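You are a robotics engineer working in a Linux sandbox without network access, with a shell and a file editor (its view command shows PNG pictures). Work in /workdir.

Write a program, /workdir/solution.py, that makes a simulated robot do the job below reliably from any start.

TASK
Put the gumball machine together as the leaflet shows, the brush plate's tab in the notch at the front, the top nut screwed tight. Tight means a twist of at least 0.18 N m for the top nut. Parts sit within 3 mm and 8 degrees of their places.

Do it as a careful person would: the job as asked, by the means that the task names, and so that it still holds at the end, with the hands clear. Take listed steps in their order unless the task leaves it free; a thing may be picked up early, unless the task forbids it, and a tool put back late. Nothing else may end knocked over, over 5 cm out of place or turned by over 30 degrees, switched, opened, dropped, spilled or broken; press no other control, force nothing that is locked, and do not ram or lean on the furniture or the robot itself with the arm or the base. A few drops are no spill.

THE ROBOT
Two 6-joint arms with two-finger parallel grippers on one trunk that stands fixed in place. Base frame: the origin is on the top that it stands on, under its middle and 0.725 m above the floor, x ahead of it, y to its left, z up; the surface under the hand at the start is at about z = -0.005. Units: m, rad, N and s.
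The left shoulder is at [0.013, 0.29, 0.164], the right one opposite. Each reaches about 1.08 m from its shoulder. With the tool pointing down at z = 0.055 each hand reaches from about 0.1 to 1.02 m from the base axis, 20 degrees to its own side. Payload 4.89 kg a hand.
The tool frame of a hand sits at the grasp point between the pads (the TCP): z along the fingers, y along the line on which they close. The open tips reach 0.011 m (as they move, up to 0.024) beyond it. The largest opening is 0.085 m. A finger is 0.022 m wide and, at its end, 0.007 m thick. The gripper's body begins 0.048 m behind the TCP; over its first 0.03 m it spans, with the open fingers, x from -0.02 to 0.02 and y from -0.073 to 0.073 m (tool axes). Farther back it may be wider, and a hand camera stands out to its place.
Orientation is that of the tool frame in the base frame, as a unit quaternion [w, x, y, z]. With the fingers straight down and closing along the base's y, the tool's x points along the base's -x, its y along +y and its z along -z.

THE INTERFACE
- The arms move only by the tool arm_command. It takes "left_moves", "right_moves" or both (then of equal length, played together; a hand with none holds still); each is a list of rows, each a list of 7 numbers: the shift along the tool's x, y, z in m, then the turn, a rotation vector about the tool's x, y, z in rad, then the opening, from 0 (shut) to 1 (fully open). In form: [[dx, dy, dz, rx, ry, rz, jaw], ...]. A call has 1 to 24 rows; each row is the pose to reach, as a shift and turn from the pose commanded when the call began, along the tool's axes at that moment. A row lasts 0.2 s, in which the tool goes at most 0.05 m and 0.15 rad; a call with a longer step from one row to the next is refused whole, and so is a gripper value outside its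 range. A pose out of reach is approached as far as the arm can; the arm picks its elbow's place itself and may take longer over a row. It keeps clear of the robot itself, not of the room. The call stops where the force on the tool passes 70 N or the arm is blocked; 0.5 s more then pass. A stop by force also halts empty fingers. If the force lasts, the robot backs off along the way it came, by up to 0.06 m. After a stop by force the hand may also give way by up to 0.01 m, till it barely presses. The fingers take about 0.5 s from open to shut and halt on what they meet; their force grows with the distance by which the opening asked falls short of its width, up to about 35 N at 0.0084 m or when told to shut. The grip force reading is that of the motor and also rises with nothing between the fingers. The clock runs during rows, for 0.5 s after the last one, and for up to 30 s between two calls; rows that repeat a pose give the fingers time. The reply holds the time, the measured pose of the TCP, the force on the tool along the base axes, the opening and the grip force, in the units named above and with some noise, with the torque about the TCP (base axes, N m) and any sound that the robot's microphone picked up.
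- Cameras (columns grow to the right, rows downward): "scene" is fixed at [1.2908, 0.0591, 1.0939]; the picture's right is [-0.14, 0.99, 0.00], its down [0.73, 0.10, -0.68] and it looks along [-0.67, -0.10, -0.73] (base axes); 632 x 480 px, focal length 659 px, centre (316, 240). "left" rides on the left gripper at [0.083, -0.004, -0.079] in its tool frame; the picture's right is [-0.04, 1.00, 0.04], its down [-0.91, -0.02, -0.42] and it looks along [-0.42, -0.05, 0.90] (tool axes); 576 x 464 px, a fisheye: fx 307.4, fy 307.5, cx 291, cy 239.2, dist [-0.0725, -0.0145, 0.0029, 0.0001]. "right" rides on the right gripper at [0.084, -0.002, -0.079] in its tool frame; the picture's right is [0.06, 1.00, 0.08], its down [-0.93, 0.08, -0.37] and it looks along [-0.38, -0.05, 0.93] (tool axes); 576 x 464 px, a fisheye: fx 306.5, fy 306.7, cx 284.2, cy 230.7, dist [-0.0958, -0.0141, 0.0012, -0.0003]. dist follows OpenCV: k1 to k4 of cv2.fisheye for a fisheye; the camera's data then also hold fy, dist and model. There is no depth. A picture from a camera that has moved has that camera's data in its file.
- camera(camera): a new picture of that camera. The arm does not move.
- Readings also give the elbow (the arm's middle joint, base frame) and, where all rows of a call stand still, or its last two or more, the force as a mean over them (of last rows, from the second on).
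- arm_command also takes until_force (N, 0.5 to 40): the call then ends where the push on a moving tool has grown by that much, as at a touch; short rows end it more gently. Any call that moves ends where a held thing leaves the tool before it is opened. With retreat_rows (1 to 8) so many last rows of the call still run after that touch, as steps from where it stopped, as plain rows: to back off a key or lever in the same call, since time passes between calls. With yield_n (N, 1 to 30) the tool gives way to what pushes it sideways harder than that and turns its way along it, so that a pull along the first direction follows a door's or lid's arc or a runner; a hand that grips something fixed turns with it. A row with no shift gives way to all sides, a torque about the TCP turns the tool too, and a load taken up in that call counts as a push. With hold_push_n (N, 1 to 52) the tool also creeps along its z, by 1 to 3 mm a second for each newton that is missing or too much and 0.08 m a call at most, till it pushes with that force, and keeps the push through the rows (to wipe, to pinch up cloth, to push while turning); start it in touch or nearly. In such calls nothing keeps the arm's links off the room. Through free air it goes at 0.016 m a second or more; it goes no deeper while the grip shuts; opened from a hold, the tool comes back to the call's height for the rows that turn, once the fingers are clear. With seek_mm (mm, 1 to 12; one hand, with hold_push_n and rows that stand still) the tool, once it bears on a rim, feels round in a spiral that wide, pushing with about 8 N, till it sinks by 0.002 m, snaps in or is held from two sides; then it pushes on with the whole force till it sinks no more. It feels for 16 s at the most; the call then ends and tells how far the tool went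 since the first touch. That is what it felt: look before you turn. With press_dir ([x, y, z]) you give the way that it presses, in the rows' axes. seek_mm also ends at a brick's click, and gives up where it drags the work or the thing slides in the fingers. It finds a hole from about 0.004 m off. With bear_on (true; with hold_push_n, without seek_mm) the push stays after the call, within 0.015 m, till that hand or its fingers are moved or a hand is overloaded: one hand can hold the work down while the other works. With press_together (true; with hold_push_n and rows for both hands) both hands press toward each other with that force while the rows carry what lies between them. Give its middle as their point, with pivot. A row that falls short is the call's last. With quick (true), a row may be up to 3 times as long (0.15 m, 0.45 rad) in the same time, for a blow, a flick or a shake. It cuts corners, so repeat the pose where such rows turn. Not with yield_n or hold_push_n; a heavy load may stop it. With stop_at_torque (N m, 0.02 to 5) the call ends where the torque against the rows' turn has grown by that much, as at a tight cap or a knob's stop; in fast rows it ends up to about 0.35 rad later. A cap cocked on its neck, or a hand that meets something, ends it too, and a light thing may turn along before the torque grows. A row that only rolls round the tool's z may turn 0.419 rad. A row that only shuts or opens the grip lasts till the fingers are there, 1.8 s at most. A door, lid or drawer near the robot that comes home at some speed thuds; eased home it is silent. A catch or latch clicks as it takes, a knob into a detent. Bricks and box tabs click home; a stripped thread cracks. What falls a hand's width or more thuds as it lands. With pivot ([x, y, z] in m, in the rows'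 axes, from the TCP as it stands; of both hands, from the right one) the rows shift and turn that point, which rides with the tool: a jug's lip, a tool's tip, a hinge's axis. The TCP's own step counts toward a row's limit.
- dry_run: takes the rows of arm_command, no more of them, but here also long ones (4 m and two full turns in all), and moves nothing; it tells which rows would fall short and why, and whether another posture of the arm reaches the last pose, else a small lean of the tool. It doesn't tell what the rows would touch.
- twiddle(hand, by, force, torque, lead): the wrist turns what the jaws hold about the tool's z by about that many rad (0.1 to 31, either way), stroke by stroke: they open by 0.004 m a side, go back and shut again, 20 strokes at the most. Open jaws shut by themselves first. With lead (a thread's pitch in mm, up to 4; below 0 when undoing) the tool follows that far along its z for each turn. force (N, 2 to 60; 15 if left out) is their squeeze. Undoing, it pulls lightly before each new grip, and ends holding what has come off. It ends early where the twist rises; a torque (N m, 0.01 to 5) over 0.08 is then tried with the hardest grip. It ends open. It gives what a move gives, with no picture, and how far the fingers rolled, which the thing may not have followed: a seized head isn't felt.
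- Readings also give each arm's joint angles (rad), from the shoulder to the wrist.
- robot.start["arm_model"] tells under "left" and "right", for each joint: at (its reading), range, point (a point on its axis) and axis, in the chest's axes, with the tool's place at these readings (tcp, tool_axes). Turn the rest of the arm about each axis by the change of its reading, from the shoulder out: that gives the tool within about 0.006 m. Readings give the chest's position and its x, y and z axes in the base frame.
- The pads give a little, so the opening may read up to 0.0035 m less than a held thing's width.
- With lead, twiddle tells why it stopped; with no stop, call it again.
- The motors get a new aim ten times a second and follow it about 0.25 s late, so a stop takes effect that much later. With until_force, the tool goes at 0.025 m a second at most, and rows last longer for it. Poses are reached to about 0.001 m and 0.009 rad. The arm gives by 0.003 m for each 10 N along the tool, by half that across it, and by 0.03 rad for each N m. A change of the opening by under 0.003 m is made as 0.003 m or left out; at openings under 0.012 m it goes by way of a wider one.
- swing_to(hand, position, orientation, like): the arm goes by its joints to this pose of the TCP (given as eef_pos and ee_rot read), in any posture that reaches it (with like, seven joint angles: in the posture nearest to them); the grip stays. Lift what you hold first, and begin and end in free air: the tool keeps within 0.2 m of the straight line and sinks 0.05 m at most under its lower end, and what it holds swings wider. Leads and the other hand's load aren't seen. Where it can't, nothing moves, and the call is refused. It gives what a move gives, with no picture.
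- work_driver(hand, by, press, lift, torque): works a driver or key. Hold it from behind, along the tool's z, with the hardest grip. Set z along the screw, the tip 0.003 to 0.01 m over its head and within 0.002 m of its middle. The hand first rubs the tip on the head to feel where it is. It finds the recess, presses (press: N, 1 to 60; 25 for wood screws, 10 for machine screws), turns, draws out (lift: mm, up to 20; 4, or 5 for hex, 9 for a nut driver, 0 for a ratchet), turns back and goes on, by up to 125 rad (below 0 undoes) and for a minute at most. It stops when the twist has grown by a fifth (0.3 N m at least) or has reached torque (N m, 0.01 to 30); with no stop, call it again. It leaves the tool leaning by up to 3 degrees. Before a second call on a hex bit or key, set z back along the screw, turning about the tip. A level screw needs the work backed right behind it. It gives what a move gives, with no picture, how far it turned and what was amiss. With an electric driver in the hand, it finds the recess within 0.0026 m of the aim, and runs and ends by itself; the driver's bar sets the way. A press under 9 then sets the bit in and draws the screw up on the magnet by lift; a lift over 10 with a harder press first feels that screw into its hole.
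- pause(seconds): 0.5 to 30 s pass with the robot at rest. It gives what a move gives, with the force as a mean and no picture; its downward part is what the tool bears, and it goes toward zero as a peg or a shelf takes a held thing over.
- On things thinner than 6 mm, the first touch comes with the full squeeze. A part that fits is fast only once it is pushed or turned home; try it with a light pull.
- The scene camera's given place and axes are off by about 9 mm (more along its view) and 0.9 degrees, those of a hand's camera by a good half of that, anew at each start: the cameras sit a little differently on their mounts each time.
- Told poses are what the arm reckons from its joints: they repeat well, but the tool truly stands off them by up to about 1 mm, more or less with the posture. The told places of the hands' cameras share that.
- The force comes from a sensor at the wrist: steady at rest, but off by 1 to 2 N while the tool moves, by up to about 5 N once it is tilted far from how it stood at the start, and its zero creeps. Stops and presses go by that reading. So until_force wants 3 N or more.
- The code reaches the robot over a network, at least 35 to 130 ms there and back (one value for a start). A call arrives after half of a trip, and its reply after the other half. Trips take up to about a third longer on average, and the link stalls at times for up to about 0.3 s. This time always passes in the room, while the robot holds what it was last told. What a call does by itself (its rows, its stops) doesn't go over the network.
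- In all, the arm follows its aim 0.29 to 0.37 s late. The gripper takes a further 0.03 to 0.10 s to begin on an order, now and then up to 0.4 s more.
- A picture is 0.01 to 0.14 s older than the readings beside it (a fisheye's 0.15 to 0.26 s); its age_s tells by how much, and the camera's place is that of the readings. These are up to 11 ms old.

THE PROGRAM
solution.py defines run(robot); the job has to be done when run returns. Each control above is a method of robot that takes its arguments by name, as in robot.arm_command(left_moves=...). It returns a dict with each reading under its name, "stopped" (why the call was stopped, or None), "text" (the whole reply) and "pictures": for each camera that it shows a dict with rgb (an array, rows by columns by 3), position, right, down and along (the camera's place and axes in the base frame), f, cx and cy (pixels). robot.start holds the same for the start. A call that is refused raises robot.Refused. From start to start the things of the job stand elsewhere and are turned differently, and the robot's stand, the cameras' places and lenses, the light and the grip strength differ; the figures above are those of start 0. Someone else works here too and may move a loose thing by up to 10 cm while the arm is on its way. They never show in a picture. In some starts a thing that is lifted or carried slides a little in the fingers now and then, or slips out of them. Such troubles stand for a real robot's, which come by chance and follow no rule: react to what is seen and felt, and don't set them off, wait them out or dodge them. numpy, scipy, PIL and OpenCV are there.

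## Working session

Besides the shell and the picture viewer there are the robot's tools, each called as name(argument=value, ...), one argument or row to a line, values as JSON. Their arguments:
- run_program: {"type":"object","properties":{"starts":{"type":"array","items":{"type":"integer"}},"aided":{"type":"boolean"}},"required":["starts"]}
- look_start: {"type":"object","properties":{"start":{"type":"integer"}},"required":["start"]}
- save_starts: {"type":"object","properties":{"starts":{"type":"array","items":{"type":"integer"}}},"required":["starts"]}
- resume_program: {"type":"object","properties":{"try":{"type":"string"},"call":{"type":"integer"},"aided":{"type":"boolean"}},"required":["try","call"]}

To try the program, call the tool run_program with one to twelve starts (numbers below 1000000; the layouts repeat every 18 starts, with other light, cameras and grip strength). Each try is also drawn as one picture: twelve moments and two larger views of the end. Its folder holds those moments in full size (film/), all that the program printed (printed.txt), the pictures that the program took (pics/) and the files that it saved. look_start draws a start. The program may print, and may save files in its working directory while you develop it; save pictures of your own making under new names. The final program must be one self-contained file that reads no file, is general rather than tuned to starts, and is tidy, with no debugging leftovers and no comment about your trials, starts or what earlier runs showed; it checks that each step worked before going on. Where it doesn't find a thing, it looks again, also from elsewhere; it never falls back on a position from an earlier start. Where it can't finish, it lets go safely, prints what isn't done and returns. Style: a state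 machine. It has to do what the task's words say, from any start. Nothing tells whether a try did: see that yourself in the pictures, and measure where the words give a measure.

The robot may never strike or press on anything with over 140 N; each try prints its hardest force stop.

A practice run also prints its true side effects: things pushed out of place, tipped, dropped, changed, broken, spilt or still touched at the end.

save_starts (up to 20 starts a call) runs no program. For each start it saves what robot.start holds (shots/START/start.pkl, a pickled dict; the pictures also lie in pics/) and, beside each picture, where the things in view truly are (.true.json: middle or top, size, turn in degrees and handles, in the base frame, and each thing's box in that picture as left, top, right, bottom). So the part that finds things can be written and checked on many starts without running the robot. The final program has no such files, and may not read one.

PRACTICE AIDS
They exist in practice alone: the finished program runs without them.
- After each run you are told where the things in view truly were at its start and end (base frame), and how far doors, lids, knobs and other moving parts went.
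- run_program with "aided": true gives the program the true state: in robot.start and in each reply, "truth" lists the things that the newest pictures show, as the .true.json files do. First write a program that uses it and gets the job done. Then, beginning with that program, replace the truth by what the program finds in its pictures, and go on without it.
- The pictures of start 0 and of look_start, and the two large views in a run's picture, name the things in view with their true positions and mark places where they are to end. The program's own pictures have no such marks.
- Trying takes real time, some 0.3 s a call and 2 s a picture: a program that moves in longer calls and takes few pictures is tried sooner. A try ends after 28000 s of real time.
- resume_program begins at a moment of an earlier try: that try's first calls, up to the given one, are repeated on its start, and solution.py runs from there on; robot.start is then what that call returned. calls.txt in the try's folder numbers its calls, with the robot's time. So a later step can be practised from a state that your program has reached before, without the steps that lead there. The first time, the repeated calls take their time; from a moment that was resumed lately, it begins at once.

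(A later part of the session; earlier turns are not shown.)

View /tmp/v.png

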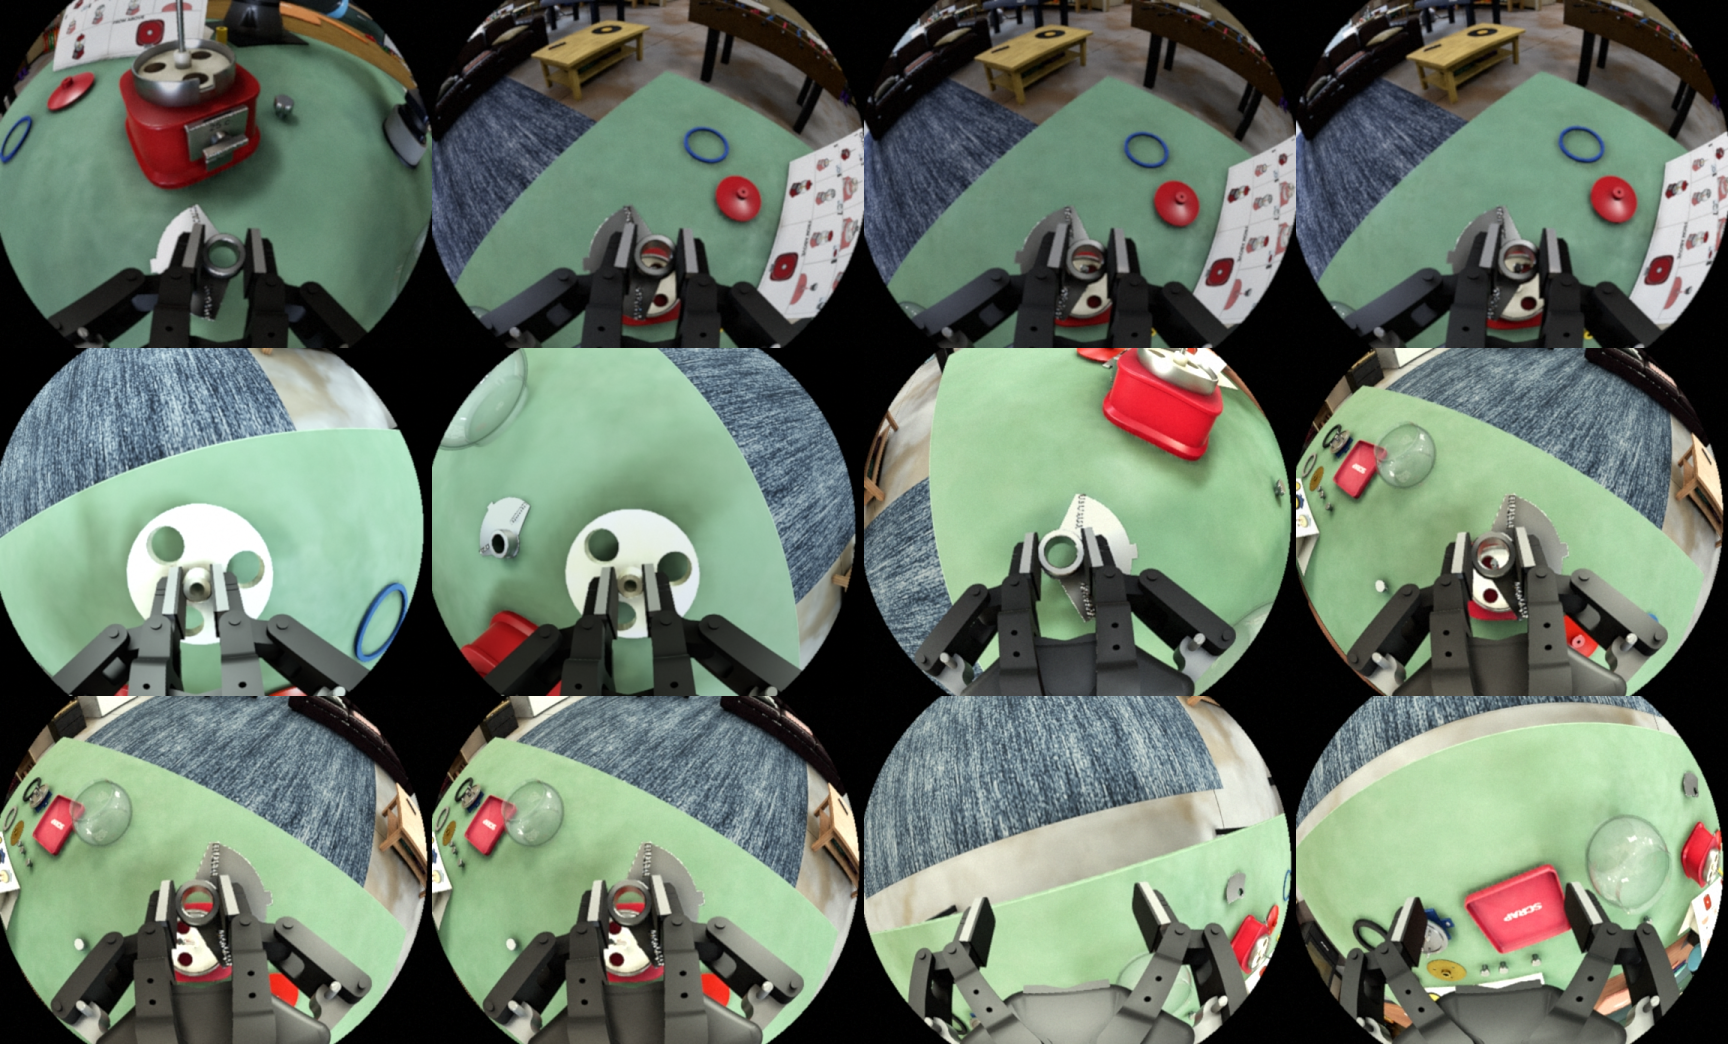

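```bash
cd /workdir && wc -l src/*.py && cat src/a_head.py src/b_plan.py
```

```text
   102 src/a_head.py
   280 src/b_plan.py
   130 src/c_hand.py
   287 src/d_view.py
   304 src/e_parts.py
   158 src/f_find.py
   259 src/g_bench.py
   166 src/h_grips.py
   435 src/i_job.py
  2121 total
"""Put the gumball machine together: wheel, brush plate, sleeve, gasket, globe, lid, top nut.

The job is a state machine (class Job, at the end of the file). Below it lie, in this order:
geometry, arm kinematics and path planning, the hands, pictures, the parts' outlines and
their fit to pictures, and the search for things on the table. Units are m, rad, N and s.
"""
import contextlib
import copy
import itertools
from dataclasses import dataclass, field, replace
from enum import Enum, auto
from functools import cached_property

import cv2
import numpy as np
from scipy import ndimage, optimize
from scipy.spatial.transform import Rotation


class Trouble(Exception):
    """A step did not work; the state machine decides how to go on."""


# ---------------------------------------------------------------------------------------------
# Geometry
# ---------------------------------------------------------------------------------------------

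MM = 0.001
DEG = np.pi / 180
UP = np.array([0.0, 0.0, 1.0])
QUARTER_TURN = np.array([[0, 1], [-1, 0]])


def frame(position=(0, 0, 0), axes=np.eye(3)):
    """A 4 x 4 pose."""
    pose = np.eye(4)
    pose[:3, :3], pose[:3, 3] = axes, position
    return pose


def rotation(vector):
    return cv2.Rodrigues(np.asarray(vector, float))[0]


def rotation_vector(axes):
    return Rotation.from_matrix(axes).as_rotvec()


def inverse(pose):
    return frame(-pose[:3, :3].T @ pose[:3, 3], pose[:3, :3].T)


def apply(pose, points):
    return np.asarray(points) @ pose[:3, :3].T + pose[:3, 3]


def shifted(pose, shift):
    return frame(shift) @ pose


def turned(pose, vector, about):
    """The pose turned by a rotation vector about a point, both in the base frame."""
    axes = rotation(vector)
    return frame(about - axes @ about, axes) @ pose


def upright(position, yaw=0.0):
    return frame(position, rotation(yaw * UP))


def yaw_of(pose):
    return np.arctan2(pose[1, 0], pose[0, 0])


def tilt_of(pose):
    return np.arccos(np.clip(pose[2, 2], -1, 1))


def heading(angle):
    """Level unit vectors with these azimuths."""
    return np.stack([np.cos(angle), np.sin(angle), np.zeros_like(angle, float)], -1)


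def azimuth(vector):
    return np.arctan2(vector[..., 1], vector[..., 0])


def wrap(angle):
    return (angle + np.pi) % (2 * np.pi) - np.pi


def length(vectors):
    return np.linalg.norm(vectors, axis=-1)


def unit(vectors):
    return vectors / (length(vectors)[..., None] + 1e-12)


def all_round(count):
    return np.arange(count) * 2 * np.pi / count


# ---------------------------------------------------------------------------------------------
# Arm kinematics and path planning
#
# A "stance" is (swing, reach, height, turn, lean): the azimuth of the arm's plane, the place of
# the wrist in that plane, the azimuth (from that plane) toward which the hand's back leans, and
# that lean. With a positive lean the hand's camera comes to stand over the finger tips.
# ---------------------------------------------------------------------------------------------

UPPER_ARM, FOREARM, WRIST_SIDE, WRIST_OUT, WRIST_TO_TCP = 0.425, 0.392, 0.134, 0.1, 0.242
SWING, REACH, HEIGHT, TURN, LEAN = range(5)
STANCE_METRES = np.array([0.6, 1.0, 1.0, 0.22, 0.26])
MAX_OPENING = 0.085
PAD_HALF_WIDTH, PAD_TIP = 0.011, 0.0235

# Balls that cover an arm: share of the upper arm, of the forearm, offset sideways and along
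# the second wrist axis, radius.
ARM_BALLS = np.array(
    [(0, 0, side, 0, 0.063) for side in (0.0, 0.06, 0.1, 0.13, 0.158)]
    + [(along, 0, 0.138, 0, 0.051) for along in np.linspace(0.1, 0.9, 16)]
    + [(1, 0, side, 0, 0.068) for side in (0.155, 0.11, 0.06, 0.02)]
    + [(1, along, 0.007, 0, 0.046) for along in np.linspace(0.14, 0.88, 8)]
    + [(1, 1, side, 0, 0.05) for side in (-0.015, 0.03, 0.08)]
    + [(1, 1, WRIST_SIDE, out, 0.05) for out in (-0.02, 0.015, 0.055)])
SHOULDER_BALLS, UPPER_BALLS, FOREARM_BALLS = 5, 21, 30

# Balls (x, y, z, radius) that cover the mast between the arms.
MAST_BALLS = np.array(
    [(0, 0, 0.03, 0.06), (0.04, 0, 0.08, 0.04), (-0.05, 0, 0.09, 0.04), (-0.09, 0, 0.09, 0.04)]
    + [(-0.01 - 0.165 * up, 0, 0.09 + 0.69 * up, 0.035) for up in np.linspace(0, 1, 20)]
    + [(-0.13, y, 0.85, 0.07) for y in (-0.05, 0.05)])


def tool_axes(yaw, lean):
    """Tool axes (columns) of a hand whose back leans toward the azimuth yaw."""
    yaw, lean = np.broadcast_arrays(yaw, lean)
    back, cos, sin = heading(yaw), np.cos(lean)[..., None], np.sin(lean)[..., None]
    return np.stack([sin * UP - cos * back, heading(yaw + np.pi / 2), -sin * back - cos * UP], -1)


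def raised(stances, rise):
    return stances + rise * np.eye(5)[HEIGHT]


def pad_tip(opening):
    """How far the finger tips reach beyond the TCP; they swing on links of 57 mm."""
    return PAD_TIP - 0.057 + np.sqrt(0.057 ** 2 - (opening / 2 - 0.0052) ** 2)


def finger_solids(opening):
    """Corners (tool frame) of convex bodies that cover what a hand's camera sees of the hand."""
    half, tip = opening / 2, pad_tip(opening) + 0.0005
    pad = 0.0115, [(half, tip), (half + 0.008, tip), (half + 0.014, tip - 0.005),
                   (half + 0.014, tip - 0.04), (half, tip - 0.04)]
    inner_link = 0.02, [(half + 0.003, tip - 0.038), (half + 0.016, tip - 0.038), (0.025, -0.065), (0.003, -0.06)]
    outer_link = 0.012, [(half + 0.01, tip - 0.041), (half + 0.032, tip - 0.044), (0.064 + half / 4, -0.066),
                         (0.02, -0.08)]
    palm = 0.016, [(0, -0.047), (0.03, -0.047), (0.06, -0.08), (0, -0.08)]
    return [np.array([(x, side * y, z) for x in (-depth, depth) for y, z in corners])
            for depth, corners in (pad, inner_link, outer_link, palm) for side in (1, -1)]


def hand_balls(opening, camera):
    """Balls (x, y, z, radius) in the tool frame that cover a hand; the pads come last."""
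    half = opening / 2
    balls = [(0, 0, z, 0.05) for z in (-0.262, -0.23, -0.195, -0.16)]
    balls += [(0, 0, -0.122, 0.045), (0, 0, -0.072, 0.03), (-0.044, 0, -0.098, 0.028),
              (camera[0], camera[1], camera[2] - 0.022, 0.026)]
    for y, z, radius in ((0.05, -0.08, 0.026), (0.05, -0.055, 0.026), (half + 0.018, -0.03, 0.023),
                         (half + 0.006, -0.008, 0.015), (half + 0.005, 0.011, 0.016)):
        balls += [(0, y, z, radius), (0, -y, z, radius)]
    return np.array(balls)


class Kinematics:
    """One arm; the left one is the mirror image of the right one."""

    def __init__(self, side, start):
        model = start["arm_model"][side]
        self.mirror = 1 if side == "right" else -1
        self.shoulder = np.add(model["point"][0], start["chest position"])
        self.limits = np.delete(model["range"], 2, 0) + [0.07, -0.07]

    def stance(self, tcp, yaw, lean, backward=False):
        """Stances that put the TCP at these places; all arguments broadcast."""
        wrist = tcp - WRIST_TO_TCP * tool_axes(yaw, lean)[..., 2]
        out = (wrist - self.shoulder)[..., :2]
        reach = np.sqrt(np.maximum(length(out) ** 2 - WRIST_SIDE ** 2, 0)) * (-1 if backward else 1)
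        swing = wrap(azimuth(out) - self.mirror * np.arctan2(WRIST_SIDE, reach))
        return np.stack(np.broadcast_arrays(swing, reach, wrist[..., 2], wrap(yaw - swing), lean), -1)

    def stance_of(self, pose, backward=False):
        lean = np.arctan2(pose[2, 0], -pose[2, 2])
        return self.stance(pose[:3, 3], azimuth(pose[:3, 1]) - np.pi / 2, lean, backward)

    def tool(self, stances):
        """TCP and tool axes."""
        swing, reach, height, turn, lean = np.moveaxis(stances, -1, 0)
        axes = tool_axes(swing + turn, lean)
        wrist = (self.shoulder * [1, 1, 0] + reach[..., None] * heading(swing) + height[..., None] * UP
                 + self.mirror * WRIST_SIDE * heading(swing + np.pi / 2))
        return wrist + WRIST_TO_TCP * axes[..., 2], axes

    def pose(self, stance):
        return frame(*self.tool(stance))

    def joints(self, stances):
        """Joint angles of stances (N x 5), and which of them the arm reaches with ease."""
        swing, reach, height, turn, lean = stances.T
        axes = tool_axes(self.mirror * turn, lean)
        pitch = np.arctan2(-axes[:, 0, 2], -axes[:, 2, 2])
        outward = np.stack([np.cos(pitch), 0 * pitch, -np.sin(pitch)], -1)
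        ahead = reach - WRIST_OUT * outward[:, 0]
        above = height - WRIST_OUT * outward[:, 2] - self.shoulder[2]
        bend = (ahead ** 2 + above ** 2 - UPPER_ARM ** 2 - FOREARM ** 2) / (2 * UPPER_ARM * FOREARM)
        elbow = np.arccos(np.clip(bend, -1, 1))
        lift = np.arctan2(ahead, above) - np.arctan2(FOREARM * np.sin(elbow),
                                                     UPPER_ARM + FOREARM * np.cos(elbow))
        roll = np.arctan2(np.sum(outward * axes[..., 1], -1), -np.sum(outward * axes[..., 0], -1))
        joints = np.stack([self.mirror * swing, lift, elbow, lift + elbow - pitch,
                           np.arccos(axes[:, 1, 2]), roll], -1)
        inside = np.all((joints > self.limits[:, 0]) & (joints < self.limits[:, 1]), -1)
        return joints, inside & (elbow > 0.3) & (np.abs(reach) > 0.07) & (joints[:, 4] < 2.46)

    def balls(self, stances, in_tool):
        """Centres (N x B x 3) and radii of the balls that cover the arm and ride on its tool."""
        joints, _ = self.joints(stances)
        ahead = heading(stances[:, SWING])

        def in_plane(angle):
            return np.sin(angle)[:, None] * ahead + np.cos(angle)[:, None] * UP

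        forearm = joints[:, 1] + joints[:, 2]
        links = np.stack([UPPER_ARM * in_plane(joints[:, 1]), FOREARM * in_plane(forearm),
                          self.mirror * heading(stances[:, SWING] + np.pi / 2),
                          in_plane(forearm - joints[:, 3] + np.pi / 2)], 1)
        tcp, axes = self.tool(stances)
        centres = np.concatenate([self.shoulder + ARM_BALLS[:, :4] @ links,
                                  tcp[:, None] + in_tool[:, :3] @ axes.transpose(0, 2, 1)], 1)
        return centres, np.concatenate([ARM_BALLS[:, 4], in_tool[:, 3]])


def ball_gaps(centres, others, radii):
    """Distance of each centre (N x B x 3) from the nearest of other balls (M x 3 or N x M x 3)."""
    squares = (np.sum(centres ** 2, -1)[..., None] + np.sum(others ** 2, -1)[..., None, :]
               - 2 * centres @ np.swapaxes(others, -1, -2))
    return np.min(np.sqrt(np.maximum(squares, 0)) - radii, -1)


class Space:
    """The free room of one arm, with paths through it.

    posts are upright cylinders (x, y, radius, top, whether the gripper is meant to come close);
    solids are convex, each given by its planes (outward normal, offset); balls cover the rest of
    the robot; load covers what the hand holds.
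    """

    CLUTTER_HEIGHT = 0.045

    def __init__(self, arm, hand, load, table, posts, solids, balls):
        self.arm, self.table, self.solids = arm, table, solids
        self.in_tool = np.concatenate([hand, load])
        self.posts = posts
        self.balls = np.concatenate([balls, MAST_BALLS])
        self.load_from = len(ARM_BALLS) + len(hand)
        self.random = np.random.default_rng(0)

    def clearance(self, stances):
        """Least gap between the arm and anything else; -1 for a stance out of reach."""
        shape, stances = np.shape(stances)[:-1], np.reshape(stances, (-1, 5))
        result = np.full(len(stances), -1.0)
        reached = np.flatnonzero(self.arm.joints(stances)[1])
        for first in range(0, len(reached), 200):
            batch = reached[first:first + 200]
            result[batch] = self.gaps(stances[batch]).min(1)
        return result.reshape(shape)

    def gaps(self, stances):
        centres, radii = self.arm.balls(stances, self.in_tool)
        gaps = ball_gaps(centres, self.balls[:, :3], self.balls[:, 3])

        def limit(balls, distance):
            gaps[:, balls] = np.minimum(gaps[:, balls], distance)

        for x, y, radius, top, close in self.posts:
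            balls = slice(len(ARM_BALLS) + 4 if close else None)
            aside, above = length(centres[:, balls, :2] - (x, y)) - radius, centres[:, balls, 2] - top
            limit(balls, np.hypot(np.maximum(aside, 0), np.maximum(above, 0)))
        for planes in self.solids:
            limit(slice(None), np.max(centres @ planes[:, :3].T - planes[:, 3], -1))
        links, hand = slice(SHOULDER_BALLS, len(ARM_BALLS)), slice(len(ARM_BALLS), self.load_from - 4)
        limit(links, centres[:, links, 2] - self.table - self.CLUTTER_HEIGHT)
        limit(hand, centres[:, hand, 2] - self.table + 0.04)
        limit(slice(self.load_from, None), centres[:, self.load_from:, 2] - self.table)
        wrist, gripper = slice(FOREARM_BALLS, None), slice(len(ARM_BALLS) + 4, None)
        foot = self.arm.shoulder - np.outer([0.06, 0.13], UP)
        limit(wrist, ball_gaps(centres[:, wrist], foot, np.array([0.075, 0.1])))
        limit(wrist, ball_gaps(centres[:, wrist], centres[:, :UPPER_BALLS], radii[:UPPER_BALLS]))
        forearm = slice(UPPER_BALLS, FOREARM_BALLS + 3)
        limit(gripper, ball_gaps(centres[:, gripper], centres[:, forearm], radii[forearm]))
        gaps -= radii
        gaps[:, :SHOULDER_BALLS + 2] *= 4       # the shoulder moves on a fixed circle: it needs less room
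        return gaps

    @staticmethod
    def line(start, goal, step=0.012):
        count = int(length((goal - start) * STANCE_METRES) / step) + 2
        return np.linspace(start, goal, count)

    def checker(self, start, goal, berth):
        """A test of stances on a way between two ends, near which the berth may be narrower."""
        ends = np.array([start, goal])
        room = self.gaps(ends).min(1)

        def passable(stances):
            apart = length((stances[:, None] - ends) * STANCE_METRES)
            needed = np.minimum(berth, np.min(room - 0.003 + 0.25 * np.maximum(apart - 0.05, 0), 1))
            return (np.all(np.abs(np.diff(stances, axis=0)) < 1)
                    and np.all((self.clearance(stances) >= needed) | (apart[:, 0] < 0.02)))
        return passable

    def path(self, start, goal):
        """Stances from start to goal with as wide a berth as can be had, or None."""
        if self.clearance(goal) < 0:
            return None

        def free(first, second):
            return passable(self.line(first, second))

        for berth, search in ((0.04, self.arch), (0.025, self.arch), (0.025, self.tree),
                              (0.012, self.arch), (0.012, self.tree), (0.002, self.tree)):
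            passable = self.checker(start, goal, berth)
            path = search(start, goal, free)
            if path:
                return self.shortened(path, free)
        return None

    @staticmethod
    def arch(start, goal, free):
        """Up, across and down, as low as will do; a hand that leans less turns more freely."""
        for lean, rise in itertools.product((90 * DEG, 49 * DEG), (0.0, 0.05, 0.1, 0.16, 0.22)):
            first, last = start.copy(), goal.copy()
            first[HEIGHT] = last[HEIGHT] = max(start[HEIGHT], goal[HEIGHT]) + rise
            first[LEAN], last[LEAN] = min(start[LEAN], lean), min(goal[LEAN], lean)
            if free(first, last) and free(start, first) and free(last, goal):
                return [start, first, last, goal]
        return None

    def tree(self, start, goal, free):
        """Two random trees, grown from both ends till they meet."""
        low, high = np.minimum(start, goal), np.maximum(start, goal)
        low = np.minimum(low, [low[SWING] - 0.7, 0.15, 0.3, -2.9, 35 * DEG])
        high = np.maximum(high, [high[SWING] + 0.7, 0.75, 0.72, 2.9, 0])
        trees = [[[start]], [[goal]]]
        for attempt in range(500):
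            target = self.random.uniform(low, high)
            tips = {}
            for which in (attempt % 2, 1 - attempt % 2):
                branches = trees[which]
                apart = length((np.array([branch[-1] for branch in branches]) - target) * STANCE_METRES)
                branch = branches[np.argmin(apart)]
                for stance in self.line(branch[-1], target, 0.08)[1:]:
                    if not free(branch[-1], stance):
                        break
                    branch = branch + [stance]
                    branches.append(branch)
                tips[which], target = branch, branch[-1]
            if np.allclose(tips[0][-1], tips[1][-1]):
                return tips[0] + tips[1][-2::-1]
        return None

    @staticmethod
    def shortened(path, free):
        kept, here = [path[0]], 0
        while here < len(path) - 1:
            here = next(there for there in range(len(path) - 1, here, -1)
                        if there == here + 1 or free(path[here], path[there]))
            kept.append(path[here])
        return kept
```

```bash
cd /workdir && cat src/c_hand.py src/d_view.py
```

```text
# ---------------------------------------------------------------------------------------------
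# The hands
# ---------------------------------------------------------------------------------------------

class Link:
    """The way to the robot; it keeps the newest readings."""

    def __init__(self, robot):
        self.robot, self.readings = robot, robot.start

    def call(self, control, **arguments):
        try:
            reply = getattr(self.robot, control)(**arguments)
        except self.robot.Refused as refusal:
            raise Trouble(f"{control} was refused: {refusal}") from refusal
        if "left_eef_pos" in reply:
            self.readings = reply
        return reply


class Hand:
    """One arm with its gripper and camera; load is the thing that it holds, in the tool frame."""

    ROWS_PER_CALL = 24

    def __init__(self, link, side):
        self.link, self.side = link, side
        self.arm = Kinematics(side, link.readings)
        self.opening = MAX_OPENING
        self.load = None
        self.mount = inverse(self.pose()) @ told_pose(link.readings["pictures"][side])
        self.lens = Lens(link.readings["pictures"][side])

    def read(self, name):
        return np.array(self.link.readings[f"{self.side}_{name}"], float)

    def pose(self):
        return frame(self.read("eef_pos"), Rotation.from_quat(np.roll(self.read("ee_rot"), -1)).as_matrix())

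    def joints(self):
        return np.delete(self.read("joint angles"), 2)

    def stance(self):
        return min((self.arm.stance_of(self.pose(), backward) for backward in (False, True)),
                   key=lambda stance: abs(wrap(self.arm.mirror * stance[SWING] - self.joints()[0])))

    def shut(self):
        return self.read("width") < 0.0015

    def carried(self):
        """The load in the base frame."""
        return replace(self.load, pose=self.pose() @ self.load.pose)

    def shape(self, opening=None):
        return hand_balls(self.read("width") if opening is None else opening, self.mount[:3, 3])

    def load_shape(self):
        return self.load.balls() if self.load else np.zeros((0, 4))

    def balls(self):
        """Balls (x, y, z, radius) that cover the arm with its foot and its load."""
        centres, radii = self.arm.balls(self.stance()[None], np.concatenate([self.shape(), self.load_shape()]))
        foot = [(*self.arm.shoulder[:2], 0.1, 0.07), (*self.arm.shoulder[:2], 0.03, 0.09)]
        return np.concatenate([foot, np.column_stack([centres[0], radii])])

    def rows(self, poses):
        steps = [inverse(self.pose()) @ pose for pose in poses]
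        return [[*map(float, step[:3, 3]), *map(float, rotation_vector(step[:3, :3])),
                 float(self.opening / MAX_OPENING)] for step in steps]

    def play(self, poses, **options):
        """Go through the poses, one to a row; whether a stop that the options ask for ended it early."""
        for batch in np.array_split(np.array(poses), -(-len(poses) // self.ROWS_PER_CALL)):
            stopped = self.link.call("arm_command", **{f"{self.side}_moves": self.rows(batch)}, **options)["stopped"]
            if self.load and self.shut():
                raise Trouble(f"the {self.load.part.name} slipped out of the fingers")
            if stopped and not options:
                raise Trouble(stopped)
            if stopped:
                return True
            if length(self.pose()[:3, 3] - batch[-1][:3, 3]) > 0.012 and "hold_push_n" not in options:
                raise Trouble(f"the {self.side} arm fell short")
        return False

    def move(self, goal, speed=0.1, rest=0, **options):
        """Go to a pose in a straight line, and rest there for so many rows."""
        start = self.pose()
        shift, turn = goal[:3, 3] - start[:3, 3], rotation_vector(goal[:3, :3] @ start[:3, :3].T)
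        count = int(max(length(shift) / (0.2 * speed), length(turn) / 0.1)) + 1
        poses = [frame(start[:3, 3] + share * shift, rotation(share * turn) @ start[:3, :3])
                 for share in np.arange(1, count + 1) / count]
        return self.play(poses + [goal] * rest, **options)

    def feel(self, shift, force):
        """Move slowly by the shift; whether a push of that force ended the move early."""
        speed = max(0.012, length(shift) / 4.6)
        return self.move(shifted(self.pose(), shift), speed, until_force=force)

    def stances_for(self, places):
        """The stances that bring the load's foot to these places (x, y, z, the hand's yaw and lean)."""
        yaws, leans = places[:, 3], places[:, 4]
        return self.arm.stance(places[:, :3] - tool_axes(yaws, leans) @ self.load.position, yaws, leans)

    def follow(self, path, to_stances=np.asarray):
        """Go along a path, slowing to a rest at each corner."""
        poses, speed = [], 0.13 if self.load else 0.2
        for first, second in itertools.pairwise(path):
            stances = to_stances(np.linspace(first, second, 21))
            tcp, axes = self.arm.tool(stances)
            turns = rotation_vector(axes[1:] @ axes[:-1].transpose(0, 2, 1))
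            count = int(20 * max(length(np.diff(tcp, axis=0)).max() / (0.2 * speed),
                                 length(turns).max() / (0.65 * speed),
                                 np.abs(np.diff(stances[:, SWING])).max() / (0.5 * speed))) + 1
            shares = np.cumsum([0.5] + [1] * (count - 1) + [0.35, 0.15, 0]) / count
            poses += map(self.arm.pose, to_stances(first + np.outer(shares, second - first)))
        self.play(poses + poses[-1:])

    def swing_to(self, stance):
        pose = self.arm.pose(stance)
        self.link.call("swing_to", hand=self.side, position=pose[:3, 3].tolist(),
                       orientation=np.roll(Rotation.from_matrix(pose[:3, :3]).as_quat(), 1).tolist(),
                       like=np.insert(self.arm.joints(stance[None])[0][0], 2, 0).tolist())

    def grip(self, opening):
        """Ask for an opening; the opening that the fingers reach."""
        self.opening = float(np.clip(opening, 0, MAX_OPENING))
        self.play([self.pose()] * 2)
        return float(self.read("width"))


# ---------------------------------------------------------------------------------------------
# Pictures
# ---------------------------------------------------------------------------------------------

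def told_pose(picture):
    axes = np.column_stack([picture["right"], picture["down"], picture["along"]])
    return frame(picture["position"], Rotation.from_matrix(axes).as_matrix())


def sample(image, pixels, method=cv2.INTER_LINEAR):
    """The image's values at pixels (any shape x 2); zero outside of it."""
    flat = np.reshape(pixels, (-1, 2)).astype(np.float32)
    padded = np.pad(flat, ((0, -len(flat) % 512 or 512), (0, 0))).reshape(-1, 512, 2)
    values = cv2.remap(image, padded, None, method).reshape(-1, *image.shape[2:])
    return values[:len(flat)].reshape(*np.shape(pixels)[:-1], *image.shape[2:])


class Lens:
    """A hand camera's fisheye optics, the correction to the pose that is told for it, and its colours."""

    def __init__(self, picture):
        self.focal = np.array([picture["f"], picture["fy"]])
        self.centre = np.array([picture["cx"], picture["cy"]])
        self.terms = np.append(picture["dist"][::-1], 1)
        self.correction = np.eye(4)
        self.table_tone = self.table_green = None
        height, width = picture["rgb"].shape[:2]
        self.all_rays = self.rays(np.stack(np.meshgrid(np.arange(width), np.arange(height)), -1))

    def bent(self, angle):
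        angle = np.minimum(angle, 1.4)
        return angle * np.polyval(self.terms, angle ** 2)

    def pixels(self, points):
        aside = length(points[..., :2]) + 1e-12
        scale = self.bent(np.arctan2(aside, points[..., 2])) / aside
        return self.centre + self.focal * points[..., :2] * scale[..., None]

    def rays(self, pixels):
        flat = (pixels - self.centre) / self.focal
        angles = np.linspace(0, 1.4, 1000)
        angle = np.interp(length(flat), np.maximum.accumulate(self.bent(angles)), angles)[..., None]
        return np.concatenate([unit(flat) * np.sin(angle), np.cos(angle)], -1)


class View:
    """One picture, with the place that it was taken from; balls and solids cover what blocks the sight."""

    def __init__(self, picture, lens, balls=np.zeros((0, 4)), solids=()):
        self.rgb, self.lens, self.told = np.ascontiguousarray(picture["rgb"], np.uint8), lens, told_pose(picture)
        self.smooth = cv2.GaussianBlur(self.rgb.astype(np.float32), (0, 0), 0.8)
        self.balls, self.solids = balls, list(solids)
        self.clear = self.unblocked()

    @property
    def pose(self):
        return self.told @ self.lens.correction

    @property
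    def eye(self):
        return self.pose[:3, 3]

    def pixels(self, points):
        return self.lens.pixels(apply(inverse(self.pose), points))

    def rays(self, pixels):
        return self.lens.rays(np.asarray(pixels, float)) @ self.pose[:3, :3].T

    @cached_property
    def tones(self):
        """For each pixel, on a log scale: how green, how warm and how bright it is."""
        logs = np.log(cv2.GaussianBlur(self.smooth, (0, 0), 1) + 8)
        return logs @ np.float32([[-0.5, 0.5, 0.33], [1, 0, 0.34], [-0.5, -0.5, 0.33]])

    @cached_property
    def table(self):
        """Which pixels have the colour of the table."""
        green, warm, _ = np.moveaxis(self.tones - self.lens.table_tone, -1, 0)
        return np.uint8((green > -0.5 * self.lens.table_green)
                        & (np.abs(warm) < 0.04 + 0.35 * (green + self.lens.table_green)))

    @cached_property
    def paper(self):
        """How much each pixel looks like a part of a white sheet, from 0 to 1."""
        green, warm, bright = np.moveaxis(self.tones - self.lens.table_tone, -1, 0)
        white = np.clip(1 + 2 * bright, 0, 1) * np.clip(-4 * green / self.lens.table_green - 1.7, 0, 1)
        white = cv2.morphologyEx(np.float32(white * (np.abs(warm - 0.05) < 0.11)), cv2.MORPH_OPEN, np.ones((3, 3)))
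        return cv2.morphologyEx(white, cv2.MORPH_CLOSE, cv2.getStructuringElement(cv2.MORPH_ELLIPSE, (21, 21)))

    @cached_property
    def ink(self):
        return np.uint8(cv2.morphologyEx(self.tones[..., 2], cv2.MORPH_BLACKHAT, np.ones((11, 11))) * self.paper > 0.2)

    @cached_property
    def red(self):
        return np.uint8(self.smooth[..., 0] > 1.5 * self.smooth[..., 1] + 5)

    def unblocked(self):
        """Which pixels have a free sight."""
        centres = apply(inverse(self.pose), self.balls[:, :3])
        limits = np.sqrt(np.maximum(1 - (self.balls[:, 3] / length(centres)) ** 2, 0))
        clear = np.all(self.lens.all_rays[2::4, 2::4] @ unit(centres).T < limits, -1)
        clear = cv2.resize(np.uint8(clear), self.rgb.shape[1::-1]) * (self.lens.all_rays[..., 2] > np.cos(1.07))
        for corners in self.solids:
            between = np.linspace(corners[:, None], corners[None], 4).reshape(-1, 3)
            cv2.fillConvexPoly(clear, cv2.convexHull(np.int32(np.rint(self.pixels(between)))), 0)
        return clear

    def without(self, solids):
        """The same view, but blind for what these solids cover."""
        view = copy.copy(self)
        view.solids = self.solids + list(solids)
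        view.clear = view.unblocked()
        return view


def least_squares(residuals, guess, spread, tolerance, rounds=4):
    """Gauss-Newton with Cauchy weights; spread tells how far from zero each unknown may lie."""
    values = np.array(guess, float)
    for _ in range(rounds):
        errors = residuals(values)
        slopes = np.column_stack([(residuals(values + step) - errors) / 1e-6
                                  for step in 1e-6 * np.eye(len(values))])
        weighted = slopes.T / (tolerance ** 2 + errors ** 2)
        values -= np.linalg.solve(weighted @ slopes + np.diag(spread ** -2.0),
                                  weighted @ errors + values / spread ** 2)
    return values


def small_pose(values):
    return frame(values[:3], rotation(values[3:6]))


# A shade weighs red, green and blue. At an edge it falls outward; with ANY, each change counts.
# With a fourth number of 1, a thin line of that shade is meant instead of an edge.
ANY, BRIGHT, DARK = (0, 0, 0, 0), (0.4, 0.4, 0.4, 0), (-0.4, -0.4, -0.4, 0)
RED, BLUE, YELLOW, WHITE = (0.3, -0.45, 0.15, 0), (-0.3, -0.15, 0.45, 0), (0.5, 0, -0.5, 0), (0.4, 0, 0.4, 0)
SHADOW, NOT_GREEN, GLASS = (0, -1.5, 0, 0), (1, -1.8, 1, 0), (1.6, -2.4, 1.8, 0)
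DARK_LINE, PALE_LINE = (0, -1.5, 0, 1), (0, 0.5, 0.5, 1)


@dataclass
class Edges:
    """Samples of an outline: points, directions along it and out of the thing, and shades."""
    points: np.ndarray
    along: np.ndarray
    outward: np.ndarray
    shades: np.ndarray

    def __post_init__(self):
        for name, values in vars(self).items():
            setattr(self, name, np.broadcast_to(values, (len(self.points), np.shape(values)[-1])))

    def __add__(self, other):
        return Edges(*map(np.concatenate, zip(vars(self).values(), vars(other).values())))

    def __getitem__(self, chosen):
        return Edges(*(values[chosen] for values in vars(self).values()))

    def seen(self, view, pose):
        """Their pixels, and their outward normals in the picture, with the thing at that pose."""
        pixels, ahead, outside = view.pixels(apply(pose, [
            self.points, self.points + 0.1 * MM * self.along, self.points + 0.1 * MM * self.outward]))
        normals = unit(ahead - pixels) @ QUARTER_TURN
        return pixels, normals * np.sign(np.sum(normals * (outside - pixels), -1, keepdims=True))


def joined(edges):
    return sum(edges[1:], edges[0])


def straight_edge(first, last, outward, shade, count):
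    return Edges(np.linspace(first, last, count + 2)[1:-1], unit(np.subtract(last, first)), outward, shade)


def edge_strength(view, pixels, normals, shades):
    """How much the picture looks like these edges or lines at these pixels."""
    def colours(offset):
        return sample(view.smooth, pixels + offset * normals)

    change = colours(-0.75) - colours(0.75)
    if shades[..., 3].any():
        change = np.where(shades[..., 3:], colours(0) - (colours(-2) + colours(2)) / 2, change)
    weights = shades[..., :3]
    strength = np.where(weights.any(-1), np.sum(change * weights, -1), 0.7 * length(change))
    return strength * sample(view.clear, pixels, cv2.INTER_NEAREST)


def nearest_edges(view, pixels, normals, shades, reach):
    """The places of the edges within reach along the normals, and their strengths (0: none)."""
    steps = np.arange(-reach, reach + 0.1, 0.5)
    spots = pixels[:, None] + steps[:, None] * normals[:, None]
    strength = edge_strength(view, spots, normals[:, None], shades[:, None])
    before, middle, after = strength[:, :-2], strength[:, 1:-1], strength[:, 2:]
    peaks = np.where((middle >= before) & (middle > after) & (before > 0) & (after > 0), middle, 0)
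    best = np.arange(len(pixels)), np.argmax(peaks / (1 + (steps[1:-1] / reach) ** 2), 1)
    fine = 0.25 * (before - after)[best] / np.minimum((before - 2 * middle + after)[best], -1e-6)
    return spots[:, 1:-1][best] + np.clip(fine, -0.5, 0.5)[:, None] * normals, peaks[best]


def best_shift(view, pixels, normals, shades, reach):
    """The shift of a whole outline, within reach, that lays it on the most edges."""
    best, step = np.zeros(2), 1.5 if reach > 8 else 1.0
    for span in (np.arange(-reach, reach + 0.1, step), np.arange(-1, 1.1, 0.5)):
        shifts = best + np.stack(np.meshgrid(span, span), -1).reshape(-1, 2)
        strength = edge_strength(view, pixels + shifts[:, None], normals, shades)
        best = shifts[np.argmax(np.sqrt(np.clip(strength, 0, 40)).sum(1))]
    return best


def calibrate_colour(views):
    """Learn the tone in which a camera shows the table, and how much greener that is than plain things."""
    lens = views[0].lens
    tones = np.concatenate([view.tones[(lens.all_rays @ view.pose[2, :3] < -0.5) & (view.clear > 0)]
                            for view in views])
    parting = np.percentile(tones[:, 0], 90) - 0.05
    for _ in range(4):
        lens.table_tone = np.median(tones[tones[:, 0] > parting], 0)
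        plain = (tones[:, 0] < parting) & np.all(np.abs(tones - lens.table_tone) < (1, 0.15, 0.7), 1)
        lens.table_green = max(lens.table_tone[0] - np.median(np.append(tones[plain, 0], 0)), 0.06)
        parting = lens.table_tone[0] - lens.table_green / 2


def keypoints(view):
    """Rays (camera frame) and descriptors of the marks that a view shows when laid flat."""
    span = np.linspace(-1.5, 1.5, 840)
    ground = np.stack([*np.meshgrid(span, -span), np.full((len(span),) * 2, -1.0)], -1)
    ground = (ground @ view.told[:3, :3]).astype(np.float32)
    pixels = view.lens.pixels(ground)
    grey = sample(cv2.cvtColor(view.rgb, cv2.COLOR_RGB2GRAY), pixels, cv2.INTER_CUBIC)
    clear = cv2.erode(sample(view.clear, pixels, cv2.INTER_NEAREST), np.ones((15, 15)))
    marks, descriptors = cv2.SIFT_create(2500, contrastThreshold=0.03,
                                         enable_precise_upscale=True).detectAndCompute(grey, clear)
    return unit(sample(ground, np.reshape([mark.pt for mark in marks], (-1, 2)))), descriptors


def calibrate_aim(views):
    """Correct a hand camera's axes so that the rays to the same marks meet in all its views."""
    marks = [keypoints(view) for view in views]
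    matches = []
    for first, second in itertools.combinations(range(len(views)), 2):
        (rays, descriptors), (other_rays, other_descriptors) = marks[first], marks[second]
        if min(len(rays), len(other_rays)) > 1:
            matches += [(first, second, *rays[best.queryIdx], *other_rays[best.trainIdx])
                        for best, rival in cv2.BFMatcher().knnMatch(descriptors, other_descriptors, k=2)
                        if best.distance < 0.75 * rival.distance]
    matches = np.reshape(matches, (-1, 8))
    told = np.array([view.told for view in views])

    def misses(values):
        poses = (told @ small_pose(values))[matches[:, :2].astype(int)]
        rays = np.einsum("npij,npj->npi", poses[..., :3, :3], matches[:, 2:].reshape(-1, 2, 3))
        normals = np.cross((poses[:, 1, :3, 3] - poses[:, 0, :3, 3])[:, None], rays)
        return np.sum(normals[:, 0] * rays[:, 1], -1) / length(length(normals))

    values, spread = np.zeros(6), np.repeat([4 * MM, 0.5 * DEG], 3)
    matches = matches[np.abs(misses(values)) < 0.06]
    for tolerance in (0.02, 0.006, 0.002, 0.001):
        values = least_squares(misses, values, spread, tolerance)
    views[0].lens.correction = frame(axes=rotation(values[3:]))
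    return np.sum(np.abs(misses(values)) < 0.002)


def calibrate_place(views, mount, opening):
    """Correct a hand camera's place so that it shows the open fingers where they are."""
    lens, tip, side = views[0].lens, pad_tip(opening), PAD_HALF_WIDTH
    blend = View(dict(rgb=np.mean([view.rgb for view in views], 0), position=mount[:3, 3],
                      right=mount[:3, 0], down=mount[:3, 1], along=mount[:3, 2]), lens)
    edges = joined([edge for y in (opening / 2, -opening / 2) for edge in (
        straight_edge((-side, y, tip - 0.034), (-side, y, tip - 0.002), (0, -y, 0), DARK, 20),
        straight_edge((0.002 - side, y, tip), (side - 0.002, y, tip), (0, -y, 0), DARK, 12),
        straight_edge((side - 0.0006, y, tip - 0.0006), (side - 0.0006, 1.165 * y, tip - 0.0006),
                      (1, 0, 1), DARK, 8))])
    offset = np.zeros(3)
    for reach, tolerance in ((30, 3.0), (8, 1.5), (2, 0.7), (0, 0.4)):
        pixels, normals = edges.seen(blend, frame(offset))
        for finger in (edges.points[:, 1] > 0, edges.points[:, 1] < 0):
            pixels[finger] += best_shift(blend, pixels[finger], normals[finger], edges.shades[finger], reach)
        found, strength = nearest_edges(blend, pixels, normals, edges.shades, 2.5)

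        def misses(values):
            return np.sum((blend.pixels(edges.points + values) - found) * normals, -1)[strength > 0]

        offset = least_squares(misses, offset, np.full(3, 5 * MM), tolerance)
    lens.correction[:3, 3] = -offset @ mount[:3, :3]
    return np.sum(np.abs(misses(offset)) < 0.7) / len(edges.points)
```

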